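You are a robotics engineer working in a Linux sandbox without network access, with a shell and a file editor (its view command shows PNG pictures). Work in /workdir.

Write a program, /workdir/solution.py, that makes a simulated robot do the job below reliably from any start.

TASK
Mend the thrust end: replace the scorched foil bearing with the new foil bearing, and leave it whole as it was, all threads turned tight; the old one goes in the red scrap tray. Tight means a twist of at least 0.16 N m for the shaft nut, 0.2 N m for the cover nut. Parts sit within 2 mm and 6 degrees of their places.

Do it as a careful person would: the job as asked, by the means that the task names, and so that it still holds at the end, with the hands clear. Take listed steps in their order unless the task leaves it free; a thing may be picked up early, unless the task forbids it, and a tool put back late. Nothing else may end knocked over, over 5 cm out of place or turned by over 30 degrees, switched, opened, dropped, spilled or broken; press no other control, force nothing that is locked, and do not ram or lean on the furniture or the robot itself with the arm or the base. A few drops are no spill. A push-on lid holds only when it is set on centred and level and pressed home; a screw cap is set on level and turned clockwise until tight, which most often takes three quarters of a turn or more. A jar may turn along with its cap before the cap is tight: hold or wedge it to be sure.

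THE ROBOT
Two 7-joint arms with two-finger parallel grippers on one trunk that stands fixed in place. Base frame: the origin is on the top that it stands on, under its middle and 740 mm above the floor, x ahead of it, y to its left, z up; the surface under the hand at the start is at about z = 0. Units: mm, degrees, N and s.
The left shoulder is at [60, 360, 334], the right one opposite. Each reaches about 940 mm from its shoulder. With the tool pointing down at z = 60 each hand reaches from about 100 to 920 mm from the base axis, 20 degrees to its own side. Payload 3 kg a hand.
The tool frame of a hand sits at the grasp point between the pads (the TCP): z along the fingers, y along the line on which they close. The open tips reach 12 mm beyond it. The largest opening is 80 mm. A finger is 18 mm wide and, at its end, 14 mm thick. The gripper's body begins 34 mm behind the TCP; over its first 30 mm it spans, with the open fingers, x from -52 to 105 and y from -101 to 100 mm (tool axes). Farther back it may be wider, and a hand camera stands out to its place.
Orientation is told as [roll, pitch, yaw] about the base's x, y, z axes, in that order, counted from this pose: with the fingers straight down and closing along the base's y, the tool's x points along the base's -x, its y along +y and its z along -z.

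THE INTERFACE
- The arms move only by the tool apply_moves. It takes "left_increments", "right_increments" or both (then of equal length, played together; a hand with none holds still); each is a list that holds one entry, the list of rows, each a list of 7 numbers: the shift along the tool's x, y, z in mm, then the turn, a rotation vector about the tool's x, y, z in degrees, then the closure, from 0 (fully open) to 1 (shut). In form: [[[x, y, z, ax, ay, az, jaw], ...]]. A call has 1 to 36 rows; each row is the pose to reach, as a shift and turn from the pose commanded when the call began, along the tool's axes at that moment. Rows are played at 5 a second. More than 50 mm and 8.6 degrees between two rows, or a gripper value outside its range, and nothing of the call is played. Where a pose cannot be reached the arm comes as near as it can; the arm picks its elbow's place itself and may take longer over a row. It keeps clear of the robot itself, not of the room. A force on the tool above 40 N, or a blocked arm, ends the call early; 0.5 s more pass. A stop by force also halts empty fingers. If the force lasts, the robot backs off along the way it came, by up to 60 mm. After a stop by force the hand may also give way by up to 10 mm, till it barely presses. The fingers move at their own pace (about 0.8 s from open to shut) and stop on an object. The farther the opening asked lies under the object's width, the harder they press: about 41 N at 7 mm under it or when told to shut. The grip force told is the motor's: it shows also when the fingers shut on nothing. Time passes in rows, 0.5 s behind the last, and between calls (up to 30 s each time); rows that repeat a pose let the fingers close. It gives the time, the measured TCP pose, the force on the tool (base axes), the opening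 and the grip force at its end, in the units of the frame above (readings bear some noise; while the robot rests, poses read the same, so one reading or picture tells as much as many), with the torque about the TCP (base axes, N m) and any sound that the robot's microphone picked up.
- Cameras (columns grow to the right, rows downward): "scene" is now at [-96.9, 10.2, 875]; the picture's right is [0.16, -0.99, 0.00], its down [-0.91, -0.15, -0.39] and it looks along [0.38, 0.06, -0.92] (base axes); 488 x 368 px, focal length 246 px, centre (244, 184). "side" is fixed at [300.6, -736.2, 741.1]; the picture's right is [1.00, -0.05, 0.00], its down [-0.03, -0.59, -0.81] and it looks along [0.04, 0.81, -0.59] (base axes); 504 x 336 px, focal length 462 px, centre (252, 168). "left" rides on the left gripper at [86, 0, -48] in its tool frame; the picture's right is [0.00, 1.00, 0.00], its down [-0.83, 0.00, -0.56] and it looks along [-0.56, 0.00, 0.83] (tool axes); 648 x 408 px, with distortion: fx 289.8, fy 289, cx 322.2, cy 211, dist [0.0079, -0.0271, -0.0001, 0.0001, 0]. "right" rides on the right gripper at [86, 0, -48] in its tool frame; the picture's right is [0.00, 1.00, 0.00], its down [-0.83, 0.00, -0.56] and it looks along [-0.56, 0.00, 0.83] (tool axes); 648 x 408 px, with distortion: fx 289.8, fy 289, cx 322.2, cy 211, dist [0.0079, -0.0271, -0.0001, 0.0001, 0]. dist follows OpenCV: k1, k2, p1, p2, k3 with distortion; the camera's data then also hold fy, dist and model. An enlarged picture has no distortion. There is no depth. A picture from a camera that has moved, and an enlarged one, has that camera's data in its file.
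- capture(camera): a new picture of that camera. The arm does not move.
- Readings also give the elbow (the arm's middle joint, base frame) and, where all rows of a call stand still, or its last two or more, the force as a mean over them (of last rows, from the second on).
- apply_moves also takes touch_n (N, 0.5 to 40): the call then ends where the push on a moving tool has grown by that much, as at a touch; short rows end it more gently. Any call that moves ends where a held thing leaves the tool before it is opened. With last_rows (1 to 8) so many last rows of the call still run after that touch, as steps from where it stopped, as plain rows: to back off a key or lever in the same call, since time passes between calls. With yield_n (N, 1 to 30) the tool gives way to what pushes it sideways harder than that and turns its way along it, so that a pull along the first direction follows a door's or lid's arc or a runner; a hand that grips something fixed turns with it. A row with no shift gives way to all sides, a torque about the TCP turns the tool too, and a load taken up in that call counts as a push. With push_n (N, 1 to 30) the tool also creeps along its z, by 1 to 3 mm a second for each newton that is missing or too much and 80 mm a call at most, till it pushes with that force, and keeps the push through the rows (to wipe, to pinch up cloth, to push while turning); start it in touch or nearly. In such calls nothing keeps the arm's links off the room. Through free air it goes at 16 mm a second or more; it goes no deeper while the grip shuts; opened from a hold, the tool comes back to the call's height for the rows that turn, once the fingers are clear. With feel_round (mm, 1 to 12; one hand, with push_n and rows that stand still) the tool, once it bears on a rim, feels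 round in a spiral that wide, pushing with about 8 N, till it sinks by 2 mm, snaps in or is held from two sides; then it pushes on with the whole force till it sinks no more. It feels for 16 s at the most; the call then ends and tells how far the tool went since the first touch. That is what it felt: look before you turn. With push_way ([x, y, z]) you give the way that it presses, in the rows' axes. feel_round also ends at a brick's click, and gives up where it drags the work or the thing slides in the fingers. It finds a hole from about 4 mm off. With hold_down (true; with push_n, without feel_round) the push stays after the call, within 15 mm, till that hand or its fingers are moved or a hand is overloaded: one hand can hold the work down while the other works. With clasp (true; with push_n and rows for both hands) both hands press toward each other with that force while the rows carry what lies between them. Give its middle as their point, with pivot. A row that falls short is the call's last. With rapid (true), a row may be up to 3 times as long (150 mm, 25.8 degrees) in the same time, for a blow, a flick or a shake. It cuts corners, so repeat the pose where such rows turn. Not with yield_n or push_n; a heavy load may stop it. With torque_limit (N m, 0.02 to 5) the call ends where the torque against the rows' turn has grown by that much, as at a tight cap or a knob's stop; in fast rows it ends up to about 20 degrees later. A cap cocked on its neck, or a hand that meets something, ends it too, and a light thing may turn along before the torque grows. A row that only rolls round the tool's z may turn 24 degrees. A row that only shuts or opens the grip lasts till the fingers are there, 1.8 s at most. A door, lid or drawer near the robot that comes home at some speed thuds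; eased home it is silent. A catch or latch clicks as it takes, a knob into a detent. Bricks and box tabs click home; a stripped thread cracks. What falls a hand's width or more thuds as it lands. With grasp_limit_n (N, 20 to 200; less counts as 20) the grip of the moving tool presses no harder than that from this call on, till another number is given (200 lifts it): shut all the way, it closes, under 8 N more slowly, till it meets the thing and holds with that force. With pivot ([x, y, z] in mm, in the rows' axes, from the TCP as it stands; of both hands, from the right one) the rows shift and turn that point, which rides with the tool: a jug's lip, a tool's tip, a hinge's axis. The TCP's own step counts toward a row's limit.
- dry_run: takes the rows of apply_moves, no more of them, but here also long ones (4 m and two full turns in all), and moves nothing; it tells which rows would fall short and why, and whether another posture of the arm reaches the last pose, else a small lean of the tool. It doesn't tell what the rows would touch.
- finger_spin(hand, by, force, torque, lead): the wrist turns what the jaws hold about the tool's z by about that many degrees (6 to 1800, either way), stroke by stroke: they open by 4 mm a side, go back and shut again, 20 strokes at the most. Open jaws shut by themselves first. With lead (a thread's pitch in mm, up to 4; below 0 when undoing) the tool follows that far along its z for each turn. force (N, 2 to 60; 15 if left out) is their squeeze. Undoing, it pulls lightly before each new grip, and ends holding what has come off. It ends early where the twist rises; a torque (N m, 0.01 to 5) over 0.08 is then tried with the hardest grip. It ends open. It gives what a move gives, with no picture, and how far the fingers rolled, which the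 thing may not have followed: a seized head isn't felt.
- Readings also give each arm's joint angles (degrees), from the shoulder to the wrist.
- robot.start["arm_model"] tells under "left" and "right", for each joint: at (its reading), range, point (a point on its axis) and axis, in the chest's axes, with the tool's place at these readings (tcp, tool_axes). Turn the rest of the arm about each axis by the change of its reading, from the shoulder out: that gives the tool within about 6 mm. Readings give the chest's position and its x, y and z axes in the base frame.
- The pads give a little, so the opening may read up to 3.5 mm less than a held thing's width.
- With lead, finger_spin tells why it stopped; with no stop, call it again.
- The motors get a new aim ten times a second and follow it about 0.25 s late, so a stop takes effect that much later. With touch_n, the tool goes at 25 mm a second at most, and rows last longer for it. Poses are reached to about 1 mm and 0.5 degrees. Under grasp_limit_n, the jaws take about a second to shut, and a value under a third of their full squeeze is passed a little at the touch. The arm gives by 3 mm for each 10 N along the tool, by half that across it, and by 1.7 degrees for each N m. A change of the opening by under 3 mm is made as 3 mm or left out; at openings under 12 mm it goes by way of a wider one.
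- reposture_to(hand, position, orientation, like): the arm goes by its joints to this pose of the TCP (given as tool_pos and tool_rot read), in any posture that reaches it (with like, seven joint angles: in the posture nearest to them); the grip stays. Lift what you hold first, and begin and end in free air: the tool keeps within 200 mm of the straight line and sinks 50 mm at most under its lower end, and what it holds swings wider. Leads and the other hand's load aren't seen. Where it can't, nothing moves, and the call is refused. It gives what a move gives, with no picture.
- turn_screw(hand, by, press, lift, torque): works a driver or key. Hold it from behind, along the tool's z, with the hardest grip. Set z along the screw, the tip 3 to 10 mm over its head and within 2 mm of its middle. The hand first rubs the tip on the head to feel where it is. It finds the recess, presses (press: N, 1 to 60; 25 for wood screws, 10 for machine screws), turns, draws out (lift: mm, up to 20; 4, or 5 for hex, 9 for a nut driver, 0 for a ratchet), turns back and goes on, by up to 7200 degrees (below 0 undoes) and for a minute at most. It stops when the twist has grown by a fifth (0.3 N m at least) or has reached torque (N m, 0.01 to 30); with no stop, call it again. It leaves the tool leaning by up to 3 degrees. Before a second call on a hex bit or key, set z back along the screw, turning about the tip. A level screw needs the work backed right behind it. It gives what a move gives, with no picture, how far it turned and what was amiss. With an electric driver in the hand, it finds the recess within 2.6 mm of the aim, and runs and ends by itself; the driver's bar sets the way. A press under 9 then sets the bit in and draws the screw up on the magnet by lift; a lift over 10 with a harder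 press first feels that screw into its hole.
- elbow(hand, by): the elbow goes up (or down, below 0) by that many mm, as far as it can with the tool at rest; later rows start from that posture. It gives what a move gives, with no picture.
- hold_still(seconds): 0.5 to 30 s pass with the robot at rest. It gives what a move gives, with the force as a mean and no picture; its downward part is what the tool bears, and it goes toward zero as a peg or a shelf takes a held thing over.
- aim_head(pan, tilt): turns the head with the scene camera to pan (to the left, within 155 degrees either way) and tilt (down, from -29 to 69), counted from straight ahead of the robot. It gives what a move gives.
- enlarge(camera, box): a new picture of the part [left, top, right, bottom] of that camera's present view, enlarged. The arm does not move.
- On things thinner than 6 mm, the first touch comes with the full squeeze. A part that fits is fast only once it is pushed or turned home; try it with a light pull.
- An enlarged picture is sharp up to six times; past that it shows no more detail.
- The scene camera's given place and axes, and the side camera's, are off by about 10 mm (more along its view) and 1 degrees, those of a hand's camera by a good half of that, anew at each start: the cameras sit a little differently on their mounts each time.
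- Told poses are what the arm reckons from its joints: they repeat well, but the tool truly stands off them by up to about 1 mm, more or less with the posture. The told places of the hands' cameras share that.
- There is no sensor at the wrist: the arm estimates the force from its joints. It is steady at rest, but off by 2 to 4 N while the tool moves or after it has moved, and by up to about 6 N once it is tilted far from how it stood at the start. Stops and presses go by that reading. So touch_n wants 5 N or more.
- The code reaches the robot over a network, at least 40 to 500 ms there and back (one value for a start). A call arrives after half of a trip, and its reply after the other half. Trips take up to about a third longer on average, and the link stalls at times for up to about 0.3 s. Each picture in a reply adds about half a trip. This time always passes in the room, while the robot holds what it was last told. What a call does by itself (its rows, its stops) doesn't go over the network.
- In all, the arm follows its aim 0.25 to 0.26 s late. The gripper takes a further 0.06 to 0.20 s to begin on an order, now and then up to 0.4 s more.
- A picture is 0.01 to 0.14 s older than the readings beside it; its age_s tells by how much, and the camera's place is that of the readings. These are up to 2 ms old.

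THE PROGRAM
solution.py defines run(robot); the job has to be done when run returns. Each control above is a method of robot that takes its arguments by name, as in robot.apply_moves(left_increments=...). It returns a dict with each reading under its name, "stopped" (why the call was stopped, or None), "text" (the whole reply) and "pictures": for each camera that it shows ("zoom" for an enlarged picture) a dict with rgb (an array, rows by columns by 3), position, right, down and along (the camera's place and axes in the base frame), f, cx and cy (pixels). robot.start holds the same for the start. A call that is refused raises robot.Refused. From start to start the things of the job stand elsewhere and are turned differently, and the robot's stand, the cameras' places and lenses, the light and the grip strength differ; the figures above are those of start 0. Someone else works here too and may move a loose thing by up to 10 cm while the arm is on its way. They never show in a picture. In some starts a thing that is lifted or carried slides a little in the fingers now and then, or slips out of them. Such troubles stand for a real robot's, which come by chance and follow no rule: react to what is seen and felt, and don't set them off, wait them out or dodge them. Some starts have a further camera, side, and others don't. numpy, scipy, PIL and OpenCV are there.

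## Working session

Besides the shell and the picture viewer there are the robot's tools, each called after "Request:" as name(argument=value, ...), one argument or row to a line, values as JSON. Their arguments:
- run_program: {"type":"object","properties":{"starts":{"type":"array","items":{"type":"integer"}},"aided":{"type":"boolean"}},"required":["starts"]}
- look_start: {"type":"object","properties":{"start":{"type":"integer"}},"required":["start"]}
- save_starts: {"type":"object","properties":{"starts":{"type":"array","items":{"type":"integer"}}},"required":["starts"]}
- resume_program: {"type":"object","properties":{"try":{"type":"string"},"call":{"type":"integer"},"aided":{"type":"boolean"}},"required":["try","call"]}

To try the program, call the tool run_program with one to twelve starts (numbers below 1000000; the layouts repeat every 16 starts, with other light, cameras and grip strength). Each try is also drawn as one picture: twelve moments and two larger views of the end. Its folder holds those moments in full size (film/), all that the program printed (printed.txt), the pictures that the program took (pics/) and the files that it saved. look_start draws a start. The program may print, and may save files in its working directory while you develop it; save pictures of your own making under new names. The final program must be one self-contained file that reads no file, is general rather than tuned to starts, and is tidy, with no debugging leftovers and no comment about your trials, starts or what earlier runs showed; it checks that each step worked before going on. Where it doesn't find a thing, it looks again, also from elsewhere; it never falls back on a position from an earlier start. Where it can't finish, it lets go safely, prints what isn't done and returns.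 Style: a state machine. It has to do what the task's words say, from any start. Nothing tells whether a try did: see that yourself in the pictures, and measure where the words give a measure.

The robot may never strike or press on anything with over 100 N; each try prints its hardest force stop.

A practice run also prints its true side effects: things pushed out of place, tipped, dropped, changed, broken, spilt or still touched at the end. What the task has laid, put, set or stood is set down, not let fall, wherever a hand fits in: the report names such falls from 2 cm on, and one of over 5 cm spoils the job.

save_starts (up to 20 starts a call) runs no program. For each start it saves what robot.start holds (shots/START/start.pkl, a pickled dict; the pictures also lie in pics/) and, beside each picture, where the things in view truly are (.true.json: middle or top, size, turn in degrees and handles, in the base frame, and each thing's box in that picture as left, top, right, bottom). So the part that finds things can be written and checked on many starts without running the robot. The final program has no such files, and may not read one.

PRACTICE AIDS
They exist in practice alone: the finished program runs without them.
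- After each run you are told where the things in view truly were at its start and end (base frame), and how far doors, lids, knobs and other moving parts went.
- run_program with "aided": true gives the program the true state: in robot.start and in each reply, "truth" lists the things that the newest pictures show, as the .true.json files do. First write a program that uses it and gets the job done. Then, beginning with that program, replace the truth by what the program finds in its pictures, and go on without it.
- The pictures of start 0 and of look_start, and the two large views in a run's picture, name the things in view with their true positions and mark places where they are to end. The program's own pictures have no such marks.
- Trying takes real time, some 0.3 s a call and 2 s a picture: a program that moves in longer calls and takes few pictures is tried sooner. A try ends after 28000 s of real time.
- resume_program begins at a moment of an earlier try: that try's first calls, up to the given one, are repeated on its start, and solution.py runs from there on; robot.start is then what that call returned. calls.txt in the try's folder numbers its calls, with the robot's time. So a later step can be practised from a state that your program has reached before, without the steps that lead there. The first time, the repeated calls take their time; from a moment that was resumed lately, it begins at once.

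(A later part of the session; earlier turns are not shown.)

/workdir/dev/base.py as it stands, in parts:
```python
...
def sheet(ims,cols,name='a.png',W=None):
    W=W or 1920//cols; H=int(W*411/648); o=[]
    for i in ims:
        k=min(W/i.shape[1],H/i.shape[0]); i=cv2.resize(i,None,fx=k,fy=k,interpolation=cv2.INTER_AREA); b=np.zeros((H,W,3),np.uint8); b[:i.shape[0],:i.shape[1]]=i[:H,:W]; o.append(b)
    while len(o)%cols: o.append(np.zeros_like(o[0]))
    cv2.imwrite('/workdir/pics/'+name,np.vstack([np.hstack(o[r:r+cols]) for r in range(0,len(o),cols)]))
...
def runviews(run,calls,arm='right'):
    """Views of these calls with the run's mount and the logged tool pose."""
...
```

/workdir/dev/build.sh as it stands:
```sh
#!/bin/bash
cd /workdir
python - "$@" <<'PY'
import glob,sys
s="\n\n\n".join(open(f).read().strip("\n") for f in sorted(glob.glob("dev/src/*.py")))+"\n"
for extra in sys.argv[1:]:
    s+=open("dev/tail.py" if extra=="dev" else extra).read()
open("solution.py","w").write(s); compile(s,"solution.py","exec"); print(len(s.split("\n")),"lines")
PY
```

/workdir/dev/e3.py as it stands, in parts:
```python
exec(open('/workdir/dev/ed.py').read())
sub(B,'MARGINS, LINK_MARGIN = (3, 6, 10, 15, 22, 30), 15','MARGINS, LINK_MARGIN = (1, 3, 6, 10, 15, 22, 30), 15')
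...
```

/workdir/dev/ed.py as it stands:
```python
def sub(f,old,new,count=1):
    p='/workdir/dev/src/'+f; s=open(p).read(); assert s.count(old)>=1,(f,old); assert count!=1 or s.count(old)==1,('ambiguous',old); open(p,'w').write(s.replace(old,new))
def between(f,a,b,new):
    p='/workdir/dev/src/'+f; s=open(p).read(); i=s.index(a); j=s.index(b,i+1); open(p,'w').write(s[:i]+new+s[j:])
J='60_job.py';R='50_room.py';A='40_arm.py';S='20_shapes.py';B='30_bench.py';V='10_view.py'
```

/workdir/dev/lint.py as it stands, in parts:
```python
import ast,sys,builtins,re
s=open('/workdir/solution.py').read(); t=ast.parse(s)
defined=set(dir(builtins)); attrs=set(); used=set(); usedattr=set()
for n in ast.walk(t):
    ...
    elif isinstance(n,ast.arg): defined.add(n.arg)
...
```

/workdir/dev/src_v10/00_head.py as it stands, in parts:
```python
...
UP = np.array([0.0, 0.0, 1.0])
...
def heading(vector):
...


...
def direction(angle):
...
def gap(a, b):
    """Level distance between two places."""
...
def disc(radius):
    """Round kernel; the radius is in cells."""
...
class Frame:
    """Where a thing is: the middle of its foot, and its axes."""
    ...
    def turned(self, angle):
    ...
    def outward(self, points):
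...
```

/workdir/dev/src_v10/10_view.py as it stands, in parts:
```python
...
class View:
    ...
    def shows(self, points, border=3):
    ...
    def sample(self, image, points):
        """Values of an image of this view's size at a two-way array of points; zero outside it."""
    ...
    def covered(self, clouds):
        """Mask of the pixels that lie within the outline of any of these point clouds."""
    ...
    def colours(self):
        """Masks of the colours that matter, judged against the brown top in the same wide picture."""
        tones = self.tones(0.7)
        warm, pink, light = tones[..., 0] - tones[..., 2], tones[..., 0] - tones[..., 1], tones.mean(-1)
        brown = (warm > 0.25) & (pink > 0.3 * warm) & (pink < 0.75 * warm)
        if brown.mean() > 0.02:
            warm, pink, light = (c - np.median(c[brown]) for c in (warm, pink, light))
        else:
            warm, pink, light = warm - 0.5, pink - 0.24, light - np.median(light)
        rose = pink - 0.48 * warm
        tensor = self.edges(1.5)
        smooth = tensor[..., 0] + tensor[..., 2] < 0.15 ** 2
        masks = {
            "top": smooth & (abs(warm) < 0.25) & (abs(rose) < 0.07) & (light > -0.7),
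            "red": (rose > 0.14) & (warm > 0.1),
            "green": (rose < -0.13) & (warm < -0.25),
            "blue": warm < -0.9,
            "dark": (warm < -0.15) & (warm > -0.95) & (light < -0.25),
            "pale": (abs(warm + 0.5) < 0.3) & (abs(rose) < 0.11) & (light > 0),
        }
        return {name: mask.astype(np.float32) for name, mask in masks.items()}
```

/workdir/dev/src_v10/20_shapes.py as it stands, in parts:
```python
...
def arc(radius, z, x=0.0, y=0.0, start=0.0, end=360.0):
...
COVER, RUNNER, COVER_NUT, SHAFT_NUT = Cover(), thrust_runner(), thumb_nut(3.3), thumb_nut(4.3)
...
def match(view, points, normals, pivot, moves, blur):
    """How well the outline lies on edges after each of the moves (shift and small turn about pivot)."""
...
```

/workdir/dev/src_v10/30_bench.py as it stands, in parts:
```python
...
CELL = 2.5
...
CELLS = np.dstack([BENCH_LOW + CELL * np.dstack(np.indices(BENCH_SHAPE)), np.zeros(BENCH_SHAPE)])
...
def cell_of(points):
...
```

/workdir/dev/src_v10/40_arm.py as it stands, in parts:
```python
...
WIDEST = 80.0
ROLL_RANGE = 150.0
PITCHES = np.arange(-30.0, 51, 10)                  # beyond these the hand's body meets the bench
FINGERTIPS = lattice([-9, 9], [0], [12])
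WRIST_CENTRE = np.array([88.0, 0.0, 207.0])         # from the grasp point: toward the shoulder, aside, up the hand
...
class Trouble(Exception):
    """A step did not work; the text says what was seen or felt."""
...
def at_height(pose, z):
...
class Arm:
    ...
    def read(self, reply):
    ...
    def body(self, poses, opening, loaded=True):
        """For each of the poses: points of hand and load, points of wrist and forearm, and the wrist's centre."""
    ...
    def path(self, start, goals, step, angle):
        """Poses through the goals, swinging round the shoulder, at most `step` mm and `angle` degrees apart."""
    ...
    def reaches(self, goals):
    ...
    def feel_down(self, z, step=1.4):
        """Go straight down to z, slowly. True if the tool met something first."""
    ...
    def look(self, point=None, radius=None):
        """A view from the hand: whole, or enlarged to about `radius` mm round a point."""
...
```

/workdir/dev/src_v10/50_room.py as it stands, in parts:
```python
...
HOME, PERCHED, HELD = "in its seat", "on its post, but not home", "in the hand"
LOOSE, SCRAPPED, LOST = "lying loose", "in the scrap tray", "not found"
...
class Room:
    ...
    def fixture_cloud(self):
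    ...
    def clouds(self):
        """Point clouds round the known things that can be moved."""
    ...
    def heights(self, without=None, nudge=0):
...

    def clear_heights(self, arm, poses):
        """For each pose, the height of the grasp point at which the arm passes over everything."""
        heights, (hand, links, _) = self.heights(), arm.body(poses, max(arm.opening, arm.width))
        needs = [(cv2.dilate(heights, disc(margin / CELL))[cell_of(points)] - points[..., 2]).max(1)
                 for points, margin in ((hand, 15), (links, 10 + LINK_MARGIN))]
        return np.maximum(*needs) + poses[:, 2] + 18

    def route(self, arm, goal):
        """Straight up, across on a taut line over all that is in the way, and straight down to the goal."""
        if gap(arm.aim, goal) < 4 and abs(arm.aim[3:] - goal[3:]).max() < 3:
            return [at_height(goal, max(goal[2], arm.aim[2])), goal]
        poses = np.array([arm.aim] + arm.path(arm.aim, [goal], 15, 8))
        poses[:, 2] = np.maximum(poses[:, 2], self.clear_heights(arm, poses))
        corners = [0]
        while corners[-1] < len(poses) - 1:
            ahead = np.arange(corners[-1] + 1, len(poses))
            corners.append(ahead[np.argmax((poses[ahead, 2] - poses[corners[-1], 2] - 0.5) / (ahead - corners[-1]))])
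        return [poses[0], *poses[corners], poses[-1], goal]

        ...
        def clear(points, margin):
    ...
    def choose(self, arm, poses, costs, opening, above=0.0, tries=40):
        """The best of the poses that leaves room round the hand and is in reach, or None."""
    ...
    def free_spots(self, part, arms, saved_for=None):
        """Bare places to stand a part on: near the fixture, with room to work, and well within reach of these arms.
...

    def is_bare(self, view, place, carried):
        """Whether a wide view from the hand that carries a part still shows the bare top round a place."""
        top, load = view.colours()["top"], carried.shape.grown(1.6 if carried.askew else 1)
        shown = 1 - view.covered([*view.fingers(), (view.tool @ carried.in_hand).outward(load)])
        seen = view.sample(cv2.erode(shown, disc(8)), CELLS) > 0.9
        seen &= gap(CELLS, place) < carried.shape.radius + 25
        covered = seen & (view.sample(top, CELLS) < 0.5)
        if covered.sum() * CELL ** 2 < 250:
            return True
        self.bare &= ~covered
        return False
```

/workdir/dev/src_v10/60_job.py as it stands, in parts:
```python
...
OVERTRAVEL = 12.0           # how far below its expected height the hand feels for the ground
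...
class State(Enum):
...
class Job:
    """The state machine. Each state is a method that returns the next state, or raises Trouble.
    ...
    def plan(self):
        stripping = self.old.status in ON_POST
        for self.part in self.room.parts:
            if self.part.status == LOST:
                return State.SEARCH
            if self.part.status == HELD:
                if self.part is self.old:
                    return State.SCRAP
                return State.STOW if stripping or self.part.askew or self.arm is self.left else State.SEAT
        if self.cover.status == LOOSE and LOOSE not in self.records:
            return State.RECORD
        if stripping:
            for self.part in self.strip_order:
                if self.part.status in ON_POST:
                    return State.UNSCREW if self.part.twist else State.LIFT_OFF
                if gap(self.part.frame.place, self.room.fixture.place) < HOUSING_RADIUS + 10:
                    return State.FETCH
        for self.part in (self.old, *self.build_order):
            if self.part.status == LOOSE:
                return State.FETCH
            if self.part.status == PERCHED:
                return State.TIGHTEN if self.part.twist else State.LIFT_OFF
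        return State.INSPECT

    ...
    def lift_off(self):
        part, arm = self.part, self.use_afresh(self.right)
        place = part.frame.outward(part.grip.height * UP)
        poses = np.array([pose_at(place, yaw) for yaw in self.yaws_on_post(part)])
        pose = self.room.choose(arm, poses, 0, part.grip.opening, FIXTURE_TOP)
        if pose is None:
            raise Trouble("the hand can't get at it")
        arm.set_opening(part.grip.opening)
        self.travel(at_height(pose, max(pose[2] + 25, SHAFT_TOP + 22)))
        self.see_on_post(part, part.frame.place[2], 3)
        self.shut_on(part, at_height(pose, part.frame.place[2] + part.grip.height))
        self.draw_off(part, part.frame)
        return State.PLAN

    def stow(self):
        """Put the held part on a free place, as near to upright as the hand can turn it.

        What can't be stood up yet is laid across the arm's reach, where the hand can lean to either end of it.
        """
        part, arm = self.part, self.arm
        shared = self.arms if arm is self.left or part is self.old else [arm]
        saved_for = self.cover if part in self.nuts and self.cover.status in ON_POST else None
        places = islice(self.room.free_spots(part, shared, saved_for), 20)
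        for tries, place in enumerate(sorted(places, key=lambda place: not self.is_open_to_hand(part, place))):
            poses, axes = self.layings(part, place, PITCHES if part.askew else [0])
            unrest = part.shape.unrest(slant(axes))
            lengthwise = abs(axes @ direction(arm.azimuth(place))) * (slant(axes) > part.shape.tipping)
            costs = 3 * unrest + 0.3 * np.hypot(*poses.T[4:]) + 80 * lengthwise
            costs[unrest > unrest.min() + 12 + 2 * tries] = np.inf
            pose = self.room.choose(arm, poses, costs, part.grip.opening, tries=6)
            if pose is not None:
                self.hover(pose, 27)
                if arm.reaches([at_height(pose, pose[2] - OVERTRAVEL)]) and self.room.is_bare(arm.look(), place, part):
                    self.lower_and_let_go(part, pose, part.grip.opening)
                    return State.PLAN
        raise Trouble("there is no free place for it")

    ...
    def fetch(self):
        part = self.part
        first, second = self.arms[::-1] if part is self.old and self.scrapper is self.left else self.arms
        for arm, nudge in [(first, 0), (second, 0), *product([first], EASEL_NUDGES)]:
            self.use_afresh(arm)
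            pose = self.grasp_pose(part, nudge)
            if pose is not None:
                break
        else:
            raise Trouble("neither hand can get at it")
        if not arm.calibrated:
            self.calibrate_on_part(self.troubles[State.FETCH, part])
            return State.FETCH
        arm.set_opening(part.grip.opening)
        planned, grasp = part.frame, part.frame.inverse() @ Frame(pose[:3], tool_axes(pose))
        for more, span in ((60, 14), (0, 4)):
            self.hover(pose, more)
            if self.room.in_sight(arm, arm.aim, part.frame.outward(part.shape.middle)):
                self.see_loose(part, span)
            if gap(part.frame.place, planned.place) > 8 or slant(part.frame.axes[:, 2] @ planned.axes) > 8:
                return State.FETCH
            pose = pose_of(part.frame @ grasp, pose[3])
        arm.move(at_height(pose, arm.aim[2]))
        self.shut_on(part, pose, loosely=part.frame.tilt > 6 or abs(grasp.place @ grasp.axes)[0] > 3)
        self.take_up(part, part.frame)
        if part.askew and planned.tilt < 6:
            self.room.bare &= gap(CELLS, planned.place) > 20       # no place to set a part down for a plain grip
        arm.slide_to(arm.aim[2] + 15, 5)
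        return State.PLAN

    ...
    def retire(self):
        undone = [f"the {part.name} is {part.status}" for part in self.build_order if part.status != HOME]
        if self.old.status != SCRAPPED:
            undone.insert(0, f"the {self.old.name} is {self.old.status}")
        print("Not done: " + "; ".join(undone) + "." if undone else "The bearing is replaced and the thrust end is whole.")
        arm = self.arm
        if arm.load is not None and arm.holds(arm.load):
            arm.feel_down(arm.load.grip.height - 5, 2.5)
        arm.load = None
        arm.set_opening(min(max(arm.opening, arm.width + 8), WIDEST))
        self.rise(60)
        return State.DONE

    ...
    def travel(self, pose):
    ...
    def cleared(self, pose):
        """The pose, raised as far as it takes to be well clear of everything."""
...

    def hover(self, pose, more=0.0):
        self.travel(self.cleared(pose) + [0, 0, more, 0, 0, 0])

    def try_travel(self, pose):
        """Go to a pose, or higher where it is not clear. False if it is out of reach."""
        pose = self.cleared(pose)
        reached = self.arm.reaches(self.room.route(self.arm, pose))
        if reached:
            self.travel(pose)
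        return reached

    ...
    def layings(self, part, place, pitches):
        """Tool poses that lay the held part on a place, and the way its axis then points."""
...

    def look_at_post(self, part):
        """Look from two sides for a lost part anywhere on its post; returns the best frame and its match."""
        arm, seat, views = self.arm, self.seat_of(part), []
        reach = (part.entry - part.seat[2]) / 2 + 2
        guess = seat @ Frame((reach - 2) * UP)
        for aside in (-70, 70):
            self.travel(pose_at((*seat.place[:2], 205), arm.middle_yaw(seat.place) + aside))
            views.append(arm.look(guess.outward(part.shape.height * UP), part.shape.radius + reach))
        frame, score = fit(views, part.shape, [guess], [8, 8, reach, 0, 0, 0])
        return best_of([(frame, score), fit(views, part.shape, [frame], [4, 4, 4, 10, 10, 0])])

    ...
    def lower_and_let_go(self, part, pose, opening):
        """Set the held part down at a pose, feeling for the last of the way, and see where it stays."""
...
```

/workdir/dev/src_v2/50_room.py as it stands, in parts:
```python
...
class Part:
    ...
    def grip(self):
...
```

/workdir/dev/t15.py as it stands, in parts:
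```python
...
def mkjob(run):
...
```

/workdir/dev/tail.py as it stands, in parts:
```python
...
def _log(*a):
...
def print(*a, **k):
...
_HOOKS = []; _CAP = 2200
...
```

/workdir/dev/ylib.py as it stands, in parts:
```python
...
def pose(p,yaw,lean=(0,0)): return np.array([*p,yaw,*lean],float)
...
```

View /workdir/pics/a.png

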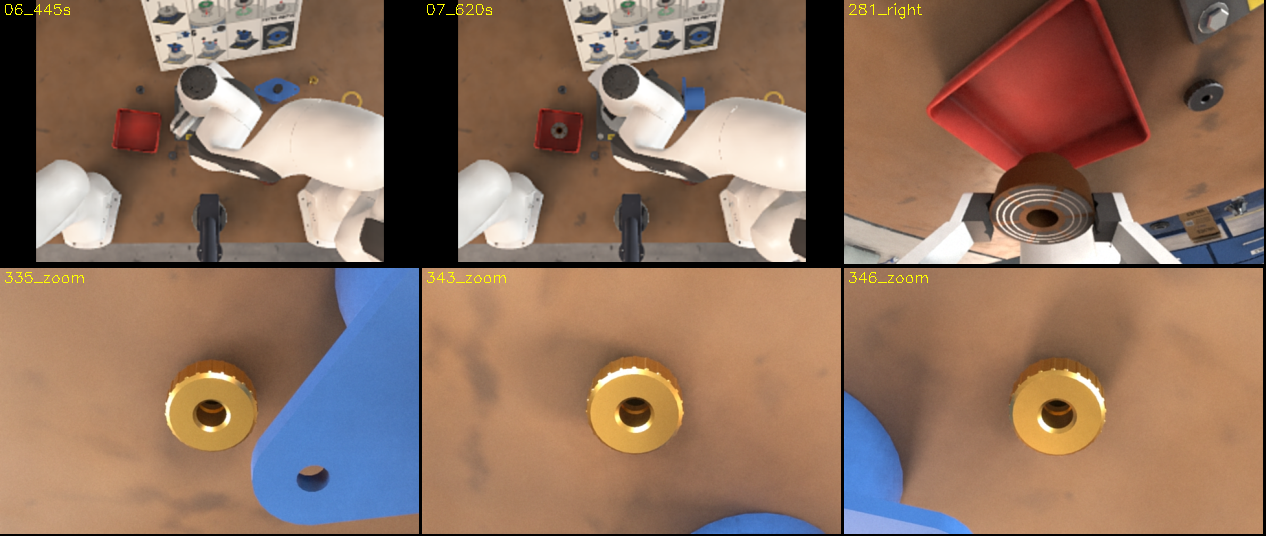

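```bash
cd /workdir; cat > /tmp/e4.py <<'EOF'
exec(open('/workdir/dev/ed.py').read())
between(R,'    def clear_heights(self, arm, poses):','        needs = [','''    def clear_heights(self, arm, poses, ground=0.0):
        """For each pose, the height of the grasp point at which the arm passes over everything."""
        heights, (hand, links, _) = np.maximum(self.heights(), ground), arm.body(poses, max(arm.opening, arm.width))
''')
sub(R,'''    def route(self, arm, goal):''','''    def safe_heights(self, arm, poses):
        """The clear heights that also hold if someone has moved a loose part under the arm."""
        loose = [part.shape.height for part in self.parts if part.status in (LOOSE, LOST)]
        return self.clear_heights(arm, poses, float(max(loose, default=0)))

    def route(self, arm, goal):''')
sub(R,'''np.maximum(poses[:, 2], self.clear_heights(arm, poses))''','''np.maximum(poses[:, 2], self.safe_heights(arm, poses))''')
sub(R,'''    def is_bare(self, view, place, carried):''','''    def shows_astray(self, view, part, place):
        """Whether a wide view shows a part's colour within the hand's span of a place, where it is not known to be."""
        colour, *_, z = part.shape.paint[-1]
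        known = view.covered([cloud for thing, cloud in self.clouds().items() if thing in (part, "easel")])
        astray = view.sample(view.colours()[colour] * (1 - cv2.dilate(known, disc(6))), CELLS + z * UP)
        return astray[gap(CELLS, place) < HAND_SPAN].sum() * CELL ** 2 > 300

    def is_bare(self, view, place, carried):''')
sub(A,'''ROLL_RANGE = 150.0
''','''ROLL_RANGE = 150.0
HAND_SPAN = 125.0                                   # round the grasp point, with some room to spare
''')
sub(J,'''        for self.part in self.room.parts:
            if self.part.status == LOST:''','''        for self.part in sorted(self.room.parts, key=lambda part: part.status != HELD):
            if self.part.status == LOST:''')
between(J,'''            if pose is not None:
                self.hover(pose, 27)''','''        raise Trouble("there is no free place for it")''','''            if pose is None:
                continue
            self.hover(pose, 27)
            view = arm.look()
            if self.is_cover_astray(view, pose) or not self.room.is_bare(view, place, part):
                continue
            if arm.reaches([at_height(pose, pose[2] - OVERTRAVEL)]):
                self.lower_and_let_go(part, pose, part.grip.opening)
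                return State.PLAN
''')
sub(J,'''        for more, span in ((60, 14), (0, 4)):
            self.hover(pose, more)
''','''        for approach, span in ((self.survey_grasp, 14), (self.come_down, 4)):
            approach(pose)
''')
sub(J,'''    def hover(self, pose, more=0.0):
        self.travel(self.cleared(pose) + [0, 0, more, 0, 0, 0])
''','''    def hover(self, pose, more=0.0):
        """Go over a pose at a safe height, and at least `more` above the one at which it is clear."""
        self.travel(at_height(pose, max(self.cleared(pose)[2] + more, self.room.safe_heights(self.arm, pose[None])[0])))

    def come_down(self, pose):
        """Feel the way down from the safe height to the one at which a pose is just clear."""
        self.hover(pose)
        if self.arm.feel_down(self.cleared(pose)[2], 2.5):
            raise Trouble("the hand met something on the way down")
''')
sub(J,'''        arm = self.arm
        self.hover(pose)
        if not arm.feel_down(pose[2] - OVERTRAVEL):''','''        arm = self.arm
        self.come_down(pose)
        if not arm.feel_down(pose[2] - OVERTRAVEL):''')
sub(J,'''    def look_at_post(self, part):''','''    def is_cover_astray(self, view, place):
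        """Whether the cover, which is tall enough for the hand to meet, has been moved near a place; it is lost then."""
        cover = self.cover
        astray = cover.status in (LOOSE, LOST) and self.room.shows_astray(view, cover, place)
        if astray:
            cover.status = LOST
        return astray

    def survey_grasp(self, pose):
        """Go over a grasp and see that the cover has not come into the hand's way."""
        self.hover(pose, 60)
        if self.part is not self.cover and self.cover.status == LOOSE and self.troubles[State.FETCH, self.cover] < 3:
            if self.is_cover_astray(self.arm.look(), pose):
                self.part = self.cover
                raise Trouble("it has been moved into the hand's way")

    def look_at_post(self, part):''')
EOF
python3 /tmp/e4.py && dev/build.sh && python3 dev/lint.py | sed -n '1p;$p'; cat dev/base.py; ls runs/034_start126/pics | grep right | head -40 | tr '\n' ' '; cat runs/034_start126/pics/281_right.json | head -c 900
```

```text
1812 lines
undefined set()
long []
import pickle, json, glob, sys, time, os
import numpy as np
np.set_printoptions(precision=2,suppress=True,linewidth=170)
for _f in sorted(glob.glob('/workdir/dev/src/*.py')): exec(compile(open(_f).read(),_f,'exec'))
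def loadpic(path):
    d=json.load(open(path+'.json')); d['rgb']=cv2.imread(path+'.png')[:,:,::-1].copy(); return d
def toolof(pic):
    A=np.column_stack([pic[k] for k in('right','down','along')]); M=np.array([[0,1,0],[-.8264,0,-.5632],[-.5632,0,.8264]]).T
    R=Rotation.from_matrix(A@M.T).as_matrix(); return Frame(np.array(pic['position'])-R@[86,0,-48],R)
def draw(view,items,scale=1):
    im=cv2.resize(view.rgb[:,:,::-1].copy(),None,fx=scale,fy=scale)
    for shape,fr in items:
        for p in view.project(shape.outline(fr,view)[0]): cv2.circle(im,tuple(int(c) for c in np.round(((p+.5)*scale-.5)*16)),14,(255,0,255),-1,cv2.LINE_AA,4)
    return im
def sheet(ims,cols,name='a.png',W=None):
    W=W or 1920//cols; H=int(W*411/648); o=[]
    for i in ims:
        k=min(W/i.shape[1],H/i.shape[0]); i=cv2.resize(i,None,fx=k,fy=k,interpolation=cv2.INTER_AREA); b=np.zeros((H,W,3),np.uint8); b[:i.shape[0],:i.shape[1]]=i[:H,:W]; o.append(b)
    while len(o)%cols: o.append(np.zeros_like(o[0]))
    cv2.imwrite('/workdir/pics/'+name,np.vstack([np.hstack(o[r:r+cols]) for r in range(0,len(o),cols)]))
sys.path.insert(0,'/workdir/dev'); from pic import files
import ast,re
def runviews(run,calls,arm='right'):
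    """Views of these calls with the run's mount and the logged tool pose."""
    d=glob.glob(f'/workdir/runs/{run}')[0]; m=files(run); mount=pickle.load(open(d+'/room.pkl','rb'))['mount']; out={}
    for l in open(d+'/log.txt'):
        g=re.match(r'\d+ t=\S+ r .* p (\[.*?\]) (\[.*?\]) F .* w (\S+)',l)
        if g: pose=pose_of(Frame(eval(g[1]),Rotation.from_euler('xyz',eval(g[2]),degrees=True).as_matrix()@TOOL_DOWN),0); w=float(g[3])
        g=re.match(r'(\d+) (capture|enlarge)',l)
        if g and int(g[1]) in calls: out[int(g[1])]=View(loadpic(m[int(g[1])][:-4]),mount,pose,w)
    return [out[c] for c in calls]
def exams(run):
    """(calls, place, result line) of each examine in a run."""
    T=open(glob.glob(f'/workdir/runs/{run}')[0]+'/log.txt').read()
    for g in re.finditer(r'   examine \[(.*?)\](.*?)   EXAM ([^\n]*)',T,re.S):
        yield [int(x) for x in re.findall(r'\n(\d+) enlarge',g[2])][-2:], np.array(g[1].split(),float), g[3]
def truth0(run):
    d=glob.glob(f'/workdir/runs/{run}')[0]
    return {t['name']:t for t in (ast.literal_eval(l[3:]) for l in open(d+'/log.txt') if l.startswith('T0'))}
000_right.json 000_right.png 005_right.json 005_right.png 009_right.json 009_right.png 012_right.json 012_right.png 016_right.json 016_right.png 019_right.json 019_right.png 023_right.json 023_right.png 027_right.json 027_right.png 102_right.json 102_right.png 150_right.json 150_right.png 168_right.json 168_right.png 178_right.json 178_right.png 182_right.json 182_right.png 187_right.json 187_right.png 191_right.json 191_right.png 195_right.json 195_right.png 199_right.json 199_right.png 204_right.json 204_right.png 247_right.json 247_right.png 264_right.json 264_right.png {"position": [326.6, 153.1, 137.4], "right": [-0.6467, -0.7628, 0.0036], "down": [-0.545, 0.4654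, 0.6974], "along": [-0.5336, 0.449, -0.7166], "f": 289.8, "cx": 322.2, "cy": 211.0, "fy": 289.0, "dist": [0.0079, -0.0271, -0.0001, 0.0001, 0], "model": "radial", "age_s": 0.05}
```

```bash
cd /workdir; cat > dev/t31.py <<'EOF'
exec(open('/workdir/dev/t15.py').read().split("if __name__")[0])
def area(R,view,part,place):
    colour,*_,z=part.shape.paint[-1]
    known=view.covered([c for t,c in R.clouds().items() if t in (part,"easel")])
    a=view.sample(view.colours()[colour]*(1-cv2.dilate(known,disc(6))),CELLS+z*UP)
    return a[gap(CELLS,place)<HAND_SPAN].sum()*CELL**2
for d in sorted(glob.glob('/workdir/runs/03[234]_start*')):
    run=os.path.basename(d); j=mkjob(run); R=j.room; state=''; calls=[]; cov=None
    for l in open(d+'/log.txt'):
        if l.startswith('=='):
            state=l
            if 'FETCH cover t' in l or 'SEARCH cover t' in l: cov=None
        g=re.match(r'\s+fit COVER \[(.*?)\] yaw (\S+) tilt 0.0 score (\S+)',l)
        if g and 'STOW cover t' in state and float(g[3])>.3: cov=Frame(np.array(g[1].split(),float)).turned(float(g[2]))
        g=re.match(r'(\d+) capture .*right',l)
        if g and cov is not None and ('STOW' in state or 'SCRAP' in state): calls.append((int(g[1]),cov))
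    if not calls: continue
    out=[]
    for v,(c,cov) in zip(runviews(run,[c for c,_ in calls]),calls):
        j.cover.frame,j.cover.status=cov,LOOSE; fp=area(R,v,j.cover,v.pose)
        j.cover.status=LOST; tp=area(R,v,j.cover,cov.place) if v.shows(cov.place+58*UP,30) else -1
        out.append(f'{c}:{fp:.0f}'+(f'/{tp:.0f}' if tp>=0 else ''))
    print(run[9:],*out,end=' | ',flush=True)
EOF
python3 dev/t31.py 2>&1 | tail -c 2500
```

```text
100 208:357 223:0 239:0 | 101 210:2300 225:0 241:0 | 102 211:114 226:0 245:0 | 103 208:280 223:0 239:0 326:0 349:0 373:0 401:0 425:0 448:0 | 104 205:1543 220:0 236:0 257:148 | 105 211:1187 226:0 242:16 | 106 207:0 242:0 | 90 207:150 222:0 238:0 | 96 211:305 226:0 242:0 | 97 211:287 226:0 242:0 | 98 215:363 230:0 247:0 | 99 224:0 239:0 271:0 | 107 211:0 226:0 242:0 | 108 234:0 249:0 265:6 | 109 204:0 219:0 250:0 | 110 209:0 224:0 240:0 | 111 205:2051 220:0 238:0 374:189 | 112 208:49 223:0 239:0 | 113 247:1760 262:0 278:0 410:947 437:842 461:870 | 114 202:243 217:0 236:0 | 115 202:0 217:0 233:25 | 117 205:2528 220:0 236:0 | 118 205:160 220:0 236:0 | 119 206:0 222:0 241:0 331:0 | 120 275:0 291:0 384:0 417:0 488:6759 | 121 209:1397 225:0 241:0 | 122 212:2511 228:0 244:0 | 123 265:0 281:0 297:0 | 124 213:0 229:0 245:0 | 125 215:164 231:0 261:0 | 126 210:0 226:0 242:0 | 127 209:2149 225:0 243:0 394:2150 | 128 282:0 298:0 | 129 206:531 222:0 240:0 | 130 209:525 225:0 243:0 | 
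```

```bash
cd /workdir; cat > dev/t32.py <<'EOF'
exec(open('/workdir/dev/t15.py').read().split("if __name__")[0])
ims=[]
for a in sys.argv[1:]:
    run,c=a.split(':'); run=os.path.basename(glob.glob(f'/workdir/runs/0[3]*_start{run}')[0]); j=mkjob(run); R=j.room; v=runviews(run,[int(c)])[0]
    im=v.rgb[:,:,::-1].copy(); m=v.colours()['blue']>0
    cs,_=cv2.findContours(m.astype(np.uint8),cv2.RETR_LIST,cv2.CHAIN_APPROX_NONE); cv2.drawContours(im,cs,-1,(0,255,255),1)
    e=v.covered([R.clouds()['easel']]); cs,_=cv2.findContours(e.astype(np.uint8),cv2.RETR_LIST,cv2.CHAIN_APPROX_NONE); cv2.drawContours(im,cs,-1,(255,0,255),2)
    print(a,v.pose); ims.append(im)
sheet(ims,3,W=420)
EOF
python3 dev/t32.py 101:210 105:211 111:205 113:410 120:488 98:215
```

```text
101:210 [ 269.9 -119.7   58.7  110.4    0.    -0. ]
105:211 [180.2   29.3   59.2   10.4   -0.13   0.18]
111:205 [239.5  150.    59.2  -99.7    0.12   0.08]
113:410 [214.   147.3   63.1   60.21 -43.42  25.19]
120:488 [ 131.6   150.5    60.5  -160.17  -10.26   28.19]
98:215 [159.5  140.6   58.4  170.    -0.03  -0.2 ]
```

View /workdir/pics/a.png

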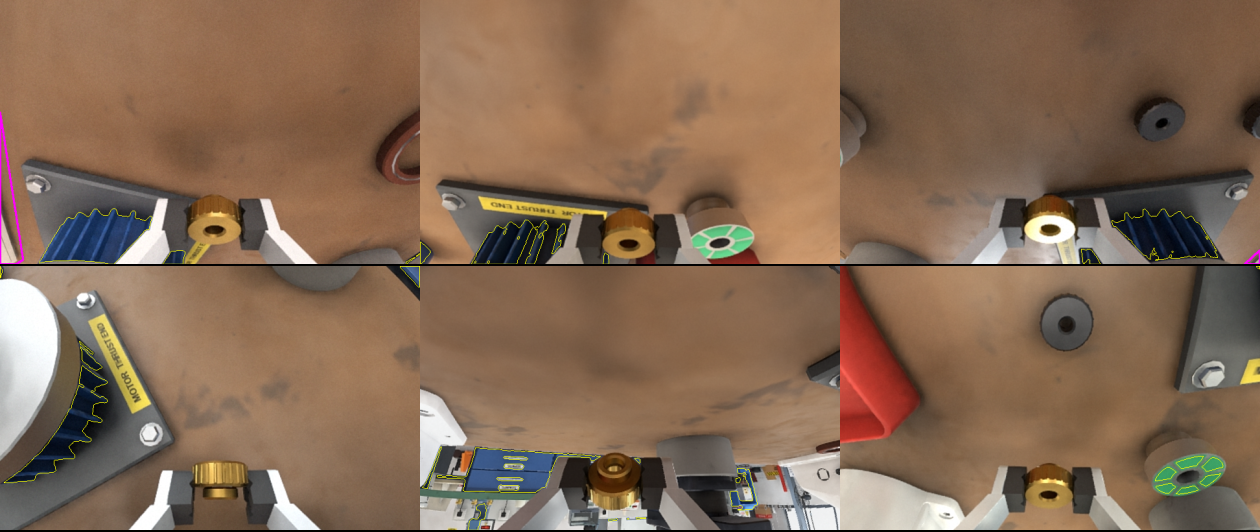

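```bash
cd /workdir; cat > /tmp/e5.py <<'EOF'
exec(open('/workdir/dev/ed.py').read())
between(R,'''        colour, *_, z = part.shape.paint[-1]''','''    def is_bare(self''','''        (colour, *_, z), eye = part.shape.paint[-1], view.camera.place
        known = cv2.dilate(view.covered([self.fixture_cloud(), *self.clouds().values()]), disc(6))
        scale = 1 - z / eye[2]
        behind = self.bare & (gap(eye + scale * (CELLS - eye), place) < HAND_SPAN)
        return view.sample(view.colours()[colour] * (1 - known), CELLS)[behind].sum() * (scale * CELL) ** 2 > 300

''')
EOF
python3 /tmp/e5.py; cat > dev/t33.py <<'EOF'
exec(open('/workdir/dev/t15.py').read().split("if __name__")[0])
def chans(v):
    tones=v.tones(0.7); warm,pink=tones[...,0]-tones[...,2],tones[...,0]-tones[...,1]
    brown=(warm>0.25)&(pink>0.3*warm)&(pink<0.75*warm); warm,pink=(c-np.median(c[brown]) for c in (warm,pink)); return warm,pink-0.48*warm
lo=[];hi=[]
for d in sorted(glob.glob('/workdir/runs/03[234]_start*')):
    run=os.path.basename(d); j=mkjob(run); T=open(d+'/log.txt').read()
    calls=[int(x) for x in re.findall(r'\n(\d+) capture',T.split('== CALIBRATE')[0])]
    a=[];b=[]
    for v in runviews(run,calls):
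        w,r=chans(v)
        for pts,out in ((j.cover.frame.outward(arc(26,58)),a),(j.new.frame.outward(arc(17,30)),b)):
            if v.shows(pts).all():
                ww,rr=(v.sample(c.astype(np.float32),pts[None])[0] for c in (w,r)); out+=list(rr[ww<-.9])
    lo.append(np.percentile(a,3)); hi.append(np.percentile(b,90) if len(b)>10 else -9)
print('cover rose 3%',np.sort(lo)[:8]); print('pads rose 90%',np.sort(hi)[::-1][:8])
EOF
python3 dev/t33.py
```

```text
cover rose 3% [-0.05 -0.04 -0.04 -0.04 -0.04 -0.04 -0.04 -0.04]
pads rose 90% [ 0.05  0.05  0.04  0.03  0.02  0.02  0.01 -0.  ]
```

```bash
cd /workdir; cat > dev/t34.py <<'EOF'
exec(open('/workdir/dev/t33.py').read().split("lo=[]")[0])
v=runviews('032_start98',[215])[0]; w,r=chans(v); m=(w<-.9); print(np.percentile(r[m],[1,50,90,99]),np.percentile(w[m],[1,50,99]))
EOF
python3 dev/t34.py; cat > /tmp/e6.py <<'EOF'
exec(open('/workdir/dev/ed.py').read())
sub(V,'"blue": warm < -0.9,','"blue": (warm < -0.9) & (rose > -0.17),')
EOF
python3 /tmp/e6.py
cat > dev/t31.py <<'EOF'
exec(open('/workdir/dev/t15.py').read().split("if __name__")[0])
def area(R,view,part,place):
    (colour,*_,z),eye=part.shape.paint[-1],view.camera.place
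    known=cv2.dilate(view.covered([R.fixture_cloud(),*R.clouds().values()]),disc(6)); scale=1-z/eye[2]
    behind=R.bare&(gap(eye+scale*(CELLS-eye),place)<HAND_SPAN)
    return view.sample(view.colours()[colour]*(1-known),CELLS)[behind].sum()*(scale*CELL)**2
fps=[];tps=[]
for d in sorted(glob.glob('/workdir/runs/03[234]_start*')):
    run=os.path.basename(d); j=mkjob(run); R=j.room; state=''; calls=[]; cov=None; j.new.status=LOST
    for l in open(d+'/log.txt'):
        if l.startswith('=='):
            state=l
            if 'FETCH cover t' in l or 'SEARCH cover t' in l: cov=None
        g=re.match(r'\s+fit COVER \[(.*?)\] yaw (\S+) tilt 0.0 score (\S+)',l)
        if g and 'STOW cover t' in state and float(g[3])>.3: cov=Frame(np.array(g[1].split(),float)).turned(float(g[2]))
        g=re.match(r'(\d+) capture .*right',l)
        if g and cov is not None and ('STOW' in state or 'SCRAP' in state or 'RECORD' in state): calls.append((int(g[1]),cov))
    if not calls: continue
    for v,(c,cov) in zip(runviews(run,[c for c,_ in calls]),calls):
        j.cover.frame,j.cover.status=cov,LOOSE; fps.append((round(area(R,v,j.cover,v.pose if v.pose[2]<250 else cov.place)),run[9:],c))
        j.cover.status=LOST
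        if v.shows(cov.place+58*UP,30): tps.append((round(area(R,v,j.cover,cov.place)),run[9:],c))
print(len(fps),sorted(fps)[::-1][:12]); print(len(tps),sorted(tps)[:12],np.median([t[0] for t in tps]))
EOF
python3 dev/t31.py
```

```text
[-0.67 -0.65 -0.62 -0.56] [-0.99 -0.96 -0.9 ]
363 [(0, '99', 271), (0, '99', 239), (0, '99', 224), (0, '99', 187), (0, '99', 183), (0, '99', 179), (0, '99', 175), (0, '99', 171), (0, '99', 167), (0, '99', 163), (0, '98', 247), (0, '98', 230)]
162 [(54, '101', 171), (1904, '121', 171), (2235, '119', 168), (2724, '117', 168), (2795, '113', 210), (2848, '101', 159), (2997, '100', 168), (2998, '111', 168), (3107, '127', 171), (3189, '105', 171), (3406, '129', 168), (3457, '97', 174)] 5396.5
```

```bash
cd /workdir; cat > dev/shift.py <<'EOF'


# ---- development only: move the cover next to a target behind the planner's back
MOST_STEPS = 600
_plan = Job.plan
def _shift(job, target, gaps):
    cover, keep, room = job.cover, job.part, job.room
    old = cover.frame; job.part = cover
    if gap(old.place, target) > 260: job.part = keep; _log("SHIFT too far"); return
    for _ in range(3):
        if cover.status != HELD: job.fetch()
    toward = heading(old.place - target); done = False
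    for g, a in product(gaps, (0, 30, -30, 60, -60, 90, -90)):
        place = at_height(target, 0) + g * direction(toward + a)
        if gap(place, old.place) < 30 or not room.bare[cell_of(place)]: continue
        poses, _ = job.layings(cover, place, [0])
        pose = room.choose(job.arm, poses, 0.3 * abs((poses[:, 3] - old.yaw + 90) % 180 - 90), 42, tries=4)
        if pose is not None: done = True; break
    if not done: pose = room.choose(job.arm, job.layings(cover, old.place, [0])[0], 0, 42)
    job.lower_and_let_go(cover, pose, 42); job.hover(pose, 60)
    _log("!! SHIFTED", old.place, "->", cover.frame.place, "target", target, "yaw", round(cover.frame.yaw))
    cover.frame, job.part = old, keep
def _pl(job):
    state = _plan(job); part = job.part
    if job.cover.status == LOOSE and LOOSE in job.records and job.cover.frame.tilt < 3 and job.arm.load is None:
        key = (state, part.name)
        if key in job.shifts:
            job.shifts.remove(key)
            if state is State.FETCH: _shift(job, part.frame.place, [part.shape.radius + g for g in (52, 65, 80, 95)])
            else: _shift(job, next(job.room.free_spots(part, [job.right])), job.rng.permutation([20, 50, 80]))
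    return state
Job.plan = _pl
def _init(job, robot):
    job.rng = np.random.default_rng(int(abs(robot.start["right_tool_pos"][0] * 77 + robot.start["left_tool_pos"][1] * 13)))
    a = [(State.UNSCREW, "shaft nut"), (State.LIFT_OFF, "runner")][job.rng.integers(2)]
    b = [(State.FETCH, "shaft nut"), (State.FETCH, "runner")][int(job.rng.random() < .3)]
    job.shifts = [a, b] * ("truth" in robot.start); _log("PLANNED", job.shifts)
_HOOKS.append(_init)
_CAP = 2300
EOF
dev/build.sh && python3 dev/lint.py | sed -n '1p;$p'; dev/build.sh dev dev/shift.py; rm -rf dev/src_v11; cp -r dev/src dev/src_v11
```

```text
1813 lines
undefined set()
long []
1947 lines
```

Request:
run_program(
  starts=[0,2,4,6,7,9,12,14],
  aided=true,
)

```text
start 0: the program ran to its end; ended at 1079 s after 546 calls; force stops 0; side effects: none; picture: runs/035_start0/film.png
truly, at the start (base frame, mm): new foil bearing middle [301.0, -140.0, 15.0], turned 56.0 degrees; thrust cover middle [260.0, -30.0, 110.0], turned -90.0 degrees; cover nut middle [260.0, 23.0, 135.0], turned -90.0 degrees; cover nut middle [260.0, -83.0, 135.0], turned -90.0 degrees; thrust scrap top [205.0, 213.0, 4.0], turned -76.0 degrees; leaflet middle [552.0, 11.0, 133.0], turned -92.0 degrees
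truly, at the end (base frame, mm): new foil bearing middle [260.0, -30.0, 69.0], turned 92.0 degrees; thrust cover middle [261.0, -30.0, 110.0], turned -90.0 degrees; cover nut middle [260.0, 23.0, 136.0], turned 14.0 degrees; cover nut middle [260.0, -83.0, 136.0], turned 97.0 degrees; scorched foil bearing middle [205.0, 213.0, 19.0], turned 17.0 degrees; thrust scrap top [205.0, 213.0, 4.0], turned -76.0 degrees; leaflet middle [552.0, 11.0, 133.0], turned -92.0 degrees; red scrap tray middle [205.0, 213.0, 18.0], turned -76.0 degrees; size fifty lip seal middle [75.0, -230.0, 5.0], turned -79.0 degrees
the shaft nut holds 0.16 N m
the right cover nut holds 0.2 N m
seat (left cover nut): the held thing left the tool
the left cover nut holds 0.2 N m
The bearing is replaced and the thrust end is whole.
t 1079.2 real 1044 calls 546

start 2: the program ran to its end; ended at 1496 s after 762 calls; force stops 0; side effects: none; picture: runs/035_start2/film.png
truly, at the start (base frame, mm): new foil bearing middle [117.0, 48.0, 15.0], turned -20.0 degrees; thrust cover middle [260.0, -30.0, 110.0], turned -90.0 degrees; cover nut middle [260.0, 23.0, 135.0], turned -90.0 degrees; cover nut middle [260.0, -83.0, 135.0], turned -90.0 degrees; thrust scrap top [250.0, 290.0, 4.0], turned -90.0 degrees; leaflet middle [549.0, -28.0, 133.0], turned -94.0 degrees
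truly, at the end (base frame, mm): 
stow (shaft nut): the held thing left the tool
search (shaft nut): it is nowhere to be seen
search (shaft nut): it is nowhere to be seen
search (shaft nut): it is nowhere to be seen
search (shaft nut): it is nowhere to be seen
search (shaft nut): it is nowhere to be seen
search (shaft nut): out of reach
search (shaft nut): it is nowhere to be seen
Not done: the scorched bearing is in its seat; the new bearing is lying loose; the shaft nut is not found; the cover is lying loose; the right cover nut is lying loose; the left cover nut is lying loose.
t 1496.3 real 1301 calls 762

start 4: the program ran to its end; ended at 1317 s after 639 calls; force stops 0; side effects: none; picture: runs/035_start4/film.png
truly, at the start (base frame, mm): new foil bearing middle [150.0, 51.0, 15.0], turned -27.0 degrees; thrust cover middle [310.0, 20.0, 110.0], turned -90.0 degrees; cover nut middle [310.0, 73.0, 135.0], turned -90.0 degrees; cover nut middle [310.0, -33.0, 135.0], turned -90.0 degrees; thrust scrap top [325.0, 202.0, 4.0], turned 55.0 degrees; leaflet middle [541.0, 5.0, 133.0], turned -86.0 degrees; red scrap tray middle [325.0, 202.0, 18.0], turned 55.0 degrees
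truly, at the end (base frame, mm): thrust cover middle [310.0, 19.0, 110.0], turned -90.0 degrees; cover nut middle [310.0, 73.0, 136.0], turned -51.0 degrees; cover nut middle [310.0, -33.0, 136.0], turned -52.0 degrees; scorched foil bearing middle [325.0, 199.0, 19.0], turned -41.0 degrees; thrust scrap top [325.0, 202.0, 4.0], turned 55.0 degrees; leaflet middle [541.0, 5.0, 133.0], turned -86.0 degrees; red scrap tray middle [325.0, 202.0, 18.0], turned 55.0 degrees; size fifty lip seal middle [125.0, -180.0, 5.0], turned -79.0 degrees
fetch (cover): it has been moved into the hand's way
the shaft nut holds 0.16 N m
the right cover nut holds 0.2 N m
the left cover nut holds 0.2 N m
The bearing is replaced and the thrust end is whole.
t 1316.6 real 1224 calls 639

start 6: the program ran to its end; ended at 1189 s after 542 calls; force stops 0; side effects: none; picture: runs/035_start6/film.png
truly, at the start (base frame, mm): new foil bearing middle [120.0, 21.0, 15.0], turned 111.0 degrees; thrust cover middle [260.0, -30.0, 110.0], turned -90.0 degrees; cover nut middle [260.0, 23.0, 135.0], turned -90.0 degrees; cover nut middle [260.0, -83.0, 135.0], turned -90.0 degrees; thrust scrap top [250.0, 290.0, 4.0], turned -90.0 degrees; leaflet middle [484.0, -113.0, 133.0], turned -102.0 degrees; red scrap tray middle [250.0, 290.0, 18.0], turned -90.0 degrees
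truly, at the end (base frame, mm): new foil bearing middle [260.0, -29.0, 69.0], turned 91.0 degrees; thrust cover middle [259.0, -29.0, 110.0], turned -90.0 degrees; cover nut middle [260.0, 23.0, 136.0], turned 3.0 degrees; cover nut middle [260.0, -83.0, 136.0], turned 11.0 degrees; scorched foil bearing middle [248.0, 292.0, 19.0], turned -80.0 degrees; thrust scrap top [250.0, 290.0, 4.0], turned -90.0 degrees; leaflet middle [484.0, -113.0, 133.0], turned -102.0 degrees; size fifty lip seal middle [75.0, -230.0, 5.0], turned -79.0 degrees; red scrap tray middle [250.0, 290.0, 18.0], turned -90.0 degrees
fetch (shaft nut): it is not where it was
the shaft nut holds 0.16 N m
the right cover nut holds 0.2 N m
the left cover nut holds 0.2 N m
The bearing is replaced and the thrust end is whole.
t 1189.0 real 1100 calls 542

start 7: the program ran to its end; ended at 1052 s after 511 calls; force stops 1, the hardest at 52 N; side effects: none; picture: runs/035_start7/film.png
truly, at the start (base frame, mm): new foil bearing middle [123.0, 151.0, 15.0], turned 60.0 degrees; thrust cover middle [260.0, -30.0, 110.0], turned -90.0 degrees; cover nut middle [260.0, 23.0, 135.0], turned -90.0 degrees; cover nut middle [260.0, -83.0, 135.0], turned -90.0 degrees; thrust scrap top [250.0, 290.0, 4.0], turned -90.0 degrees; leaflet middle [494.0, -35.0, 133.0], turned -102.0 degrees
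truly, at the end (base frame, mm): new foil bearing middle [260.0, -30.0, 69.0], turned 45.0 degrees; thrust cover middle [260.0, -30.0, 110.0], turned -90.0 degrees; cover nut middle [260.0, 23.0, 136.0], turned 30.0 degrees; cover nut middle [260.0, -83.0, 135.0], turned -119.0 degrees; scorched foil bearing middle [240.0, 297.0, 19.0], turned -72.0 degrees; thrust scrap top [250.0, 290.0, 4.0], turned -90.0 degrees; leaflet middle [497.0, -34.0, 133.0], turned -102.0 degrees; size fifty lip seal middle [75.0, -230.0, 5.0], turned -79.0 degrees; red scrap tray middle [250.0, 290.0, 18.0], turned -90.0 degrees
fetch (runner): the force on the tool passed its limit at 52 N
the shaft nut holds 0.16 N m
the right cover nut holds 0.2 N m
the left cover nut holds 0.2 N m
The bearing is replaced and the thrust end is whole.
t 1051.8 real 995 calls 511

start 9: the program ran to its end; ended at 1494 s after 675 calls; force stops 0; side effects: none; picture: runs/035_start9/film.png
truly, at the start (base frame, mm): new foil bearing middle [223.0, 107.0, 15.0], turned -119.0 degrees; thrust cover middle [310.0, -30.0, 110.0], turned -90.0 degrees; cover nut middle [310.0, 23.0, 135.0], turned -90.0 degrees; cover nut middle [310.0, -83.0, 135.0], turned -90.0 degrees; thrust scrap top [346.0, 134.0, 4.0], turned 102.0 degrees; leaflet middle [614.0, -18.0, 133.0], turned -95.0 degrees; red scrap tray middle [346.0, 134.0, 18.0], turned 102.0 degrees
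truly, at the end (base frame, mm): new foil bearing middle [310.0, -30.0, 69.0], turned -144.0 degrees; thrust cover middle [310.0, -30.0, 110.0], turned -90.0 degrees; cover nut middle [310.0, 23.0, 136.0], turned -8.0 degrees; cover nut middle [310.0, -83.0, 135.0], turned 163.0 degrees; scorched foil bearing middle [345.0, 132.0, 19.0], turned -91.0 degrees; thrust scrap top [346.0, 134.0, 4.0], turned 102.0 degrees; red scrap tray middle [346.0, 134.0, 18.0], turned 102.0 degrees; leaflet middle [614.0, -18.0, 133.0], turned -95.0 degrees; size fifty lip seal middle [125.0, -230.0, 5.0], turned -79.0 degrees
plan (cover): it is not where it was
fetch (cover): it has been moved into the hand's way
the shaft nut holds 0.16 N m
the right cover nut holds 0.2 N m
the left cover nut holds 0.2 N m
The bearing is replaced and the thrust end is whole.
t 1494.0 real 1348 calls 675

start 12: the program ran to its end; ended at 1185 s after 501 calls; force stops 1, the hardest at 40 N; side effects: none; picture: runs/035_start12/film.png
truly, at the start (base frame, mm): new foil bearing middle [308.0, 138.0, 15.0], turned 103.0 degrees; thrust cover middle [260.0, -30.0, 110.0], turned -90.0 degrees; cover nut middle [260.0, 23.0, 135.0], turned -90.0 degrees; cover nut middle [260.0, -83.0, 135.0], turned -90.0 degrees; thrust scrap top [171.0, 156.0, 4.0], turned 53.0 degrees; leaflet middle [527.0, -144.0, 133.0], turned -99.0 degrees
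truly, at the end (base frame, mm): new foil bearing middle [260.0, -30.0, 69.0], turned 111.0 degrees; thrust cover middle [260.0, -30.0, 110.0], turned -90.0 degrees; cover nut middle [260.0, 23.0, 136.0], turned 71.0 degrees; cover nut middle [260.0, -83.0, 135.0], turned -26.0 degrees; scorched foil bearing middle [156.0, 163.0, 19.0], turned 34.0 degrees; thrust scrap top [171.0, 156.0, 4.0], turned 53.0 degrees; red scrap tray middle [171.0, 156.0, 18.0], turned 53.0 degrees; leaflet middle [527.0, -144.0, 133.0], turned -99.0 degrees; size fifty lip seal middle [75.0, -230.0, 5.0], turned -79.0 degrees
the shaft nut holds 0.16 N m
tighten (right cover nut): the force on the tool passed its limit at 40 N
the right cover nut holds 0.2 N m
the left cover nut holds 0.2 N m
The bearing is replaced and the thrust end is whole.
t 1184.9 real 1101 calls 501

start 14: the program ran to its end; ended at 1454 s after 751 calls; force stops 1, the hardest at 40 N; side effects: none; picture: runs/035_start14/film.png
truly, at the start (base frame, mm): new foil bearing middle [282.0, -89.0, 15.0], turned -100.0 degrees; thrust cover middle [310.0, 20.0, 110.0], turned -90.0 degrees; cover nut middle [310.0, 73.0, 135.0], turned -90.0 degrees; cover nut middle [310.0, -33.0, 135.0], turned -90.0 degrees; thrust scrap top [254.0, 215.0, 4.0], turned -97.0 degrees; leaflet middle [569.0, -44.0, 133.0], turned -80.0 degrees
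truly, at the end (base frame, mm): new foil bearing middle [310.0, 20.0, 69.0], turned -67.0 degrees; thrust cover middle [310.0, 20.0, 110.0], turned -90.0 degrees; cover nut middle [310.0, 73.0, 136.0], turned 13.0 degrees; cover nut middle [310.0, -33.0, 135.0], turned -135.0 degrees; scorched foil bearing middle [252.0, 216.0, 19.0], turned -10.0 degrees; thrust scrap top [254.0, 215.0, 4.0], turned -97.0 degrees; leaflet middle [569.0, -44.0, 133.0], turned -80.0 degrees; red scrap tray middle [254.0, 215.0, 18.0], turned -97.0 degrees; size fifty lip seal middle [125.0, -180.0, 5.0], turned -79.0 degrees
the shaft nut holds 0.16 N m
the right cover nut holds 0.2 N m
seat (left cover nut): the held thing left the tool
fetch (left cover nut): out of reach
tighten (left cover nut): the force on the tool passed its limit at 40 N
the left cover nut holds 0.2 N m
The bearing is replaced and the thrust end is whole.
t 1453.6 real 1362 calls 751
```

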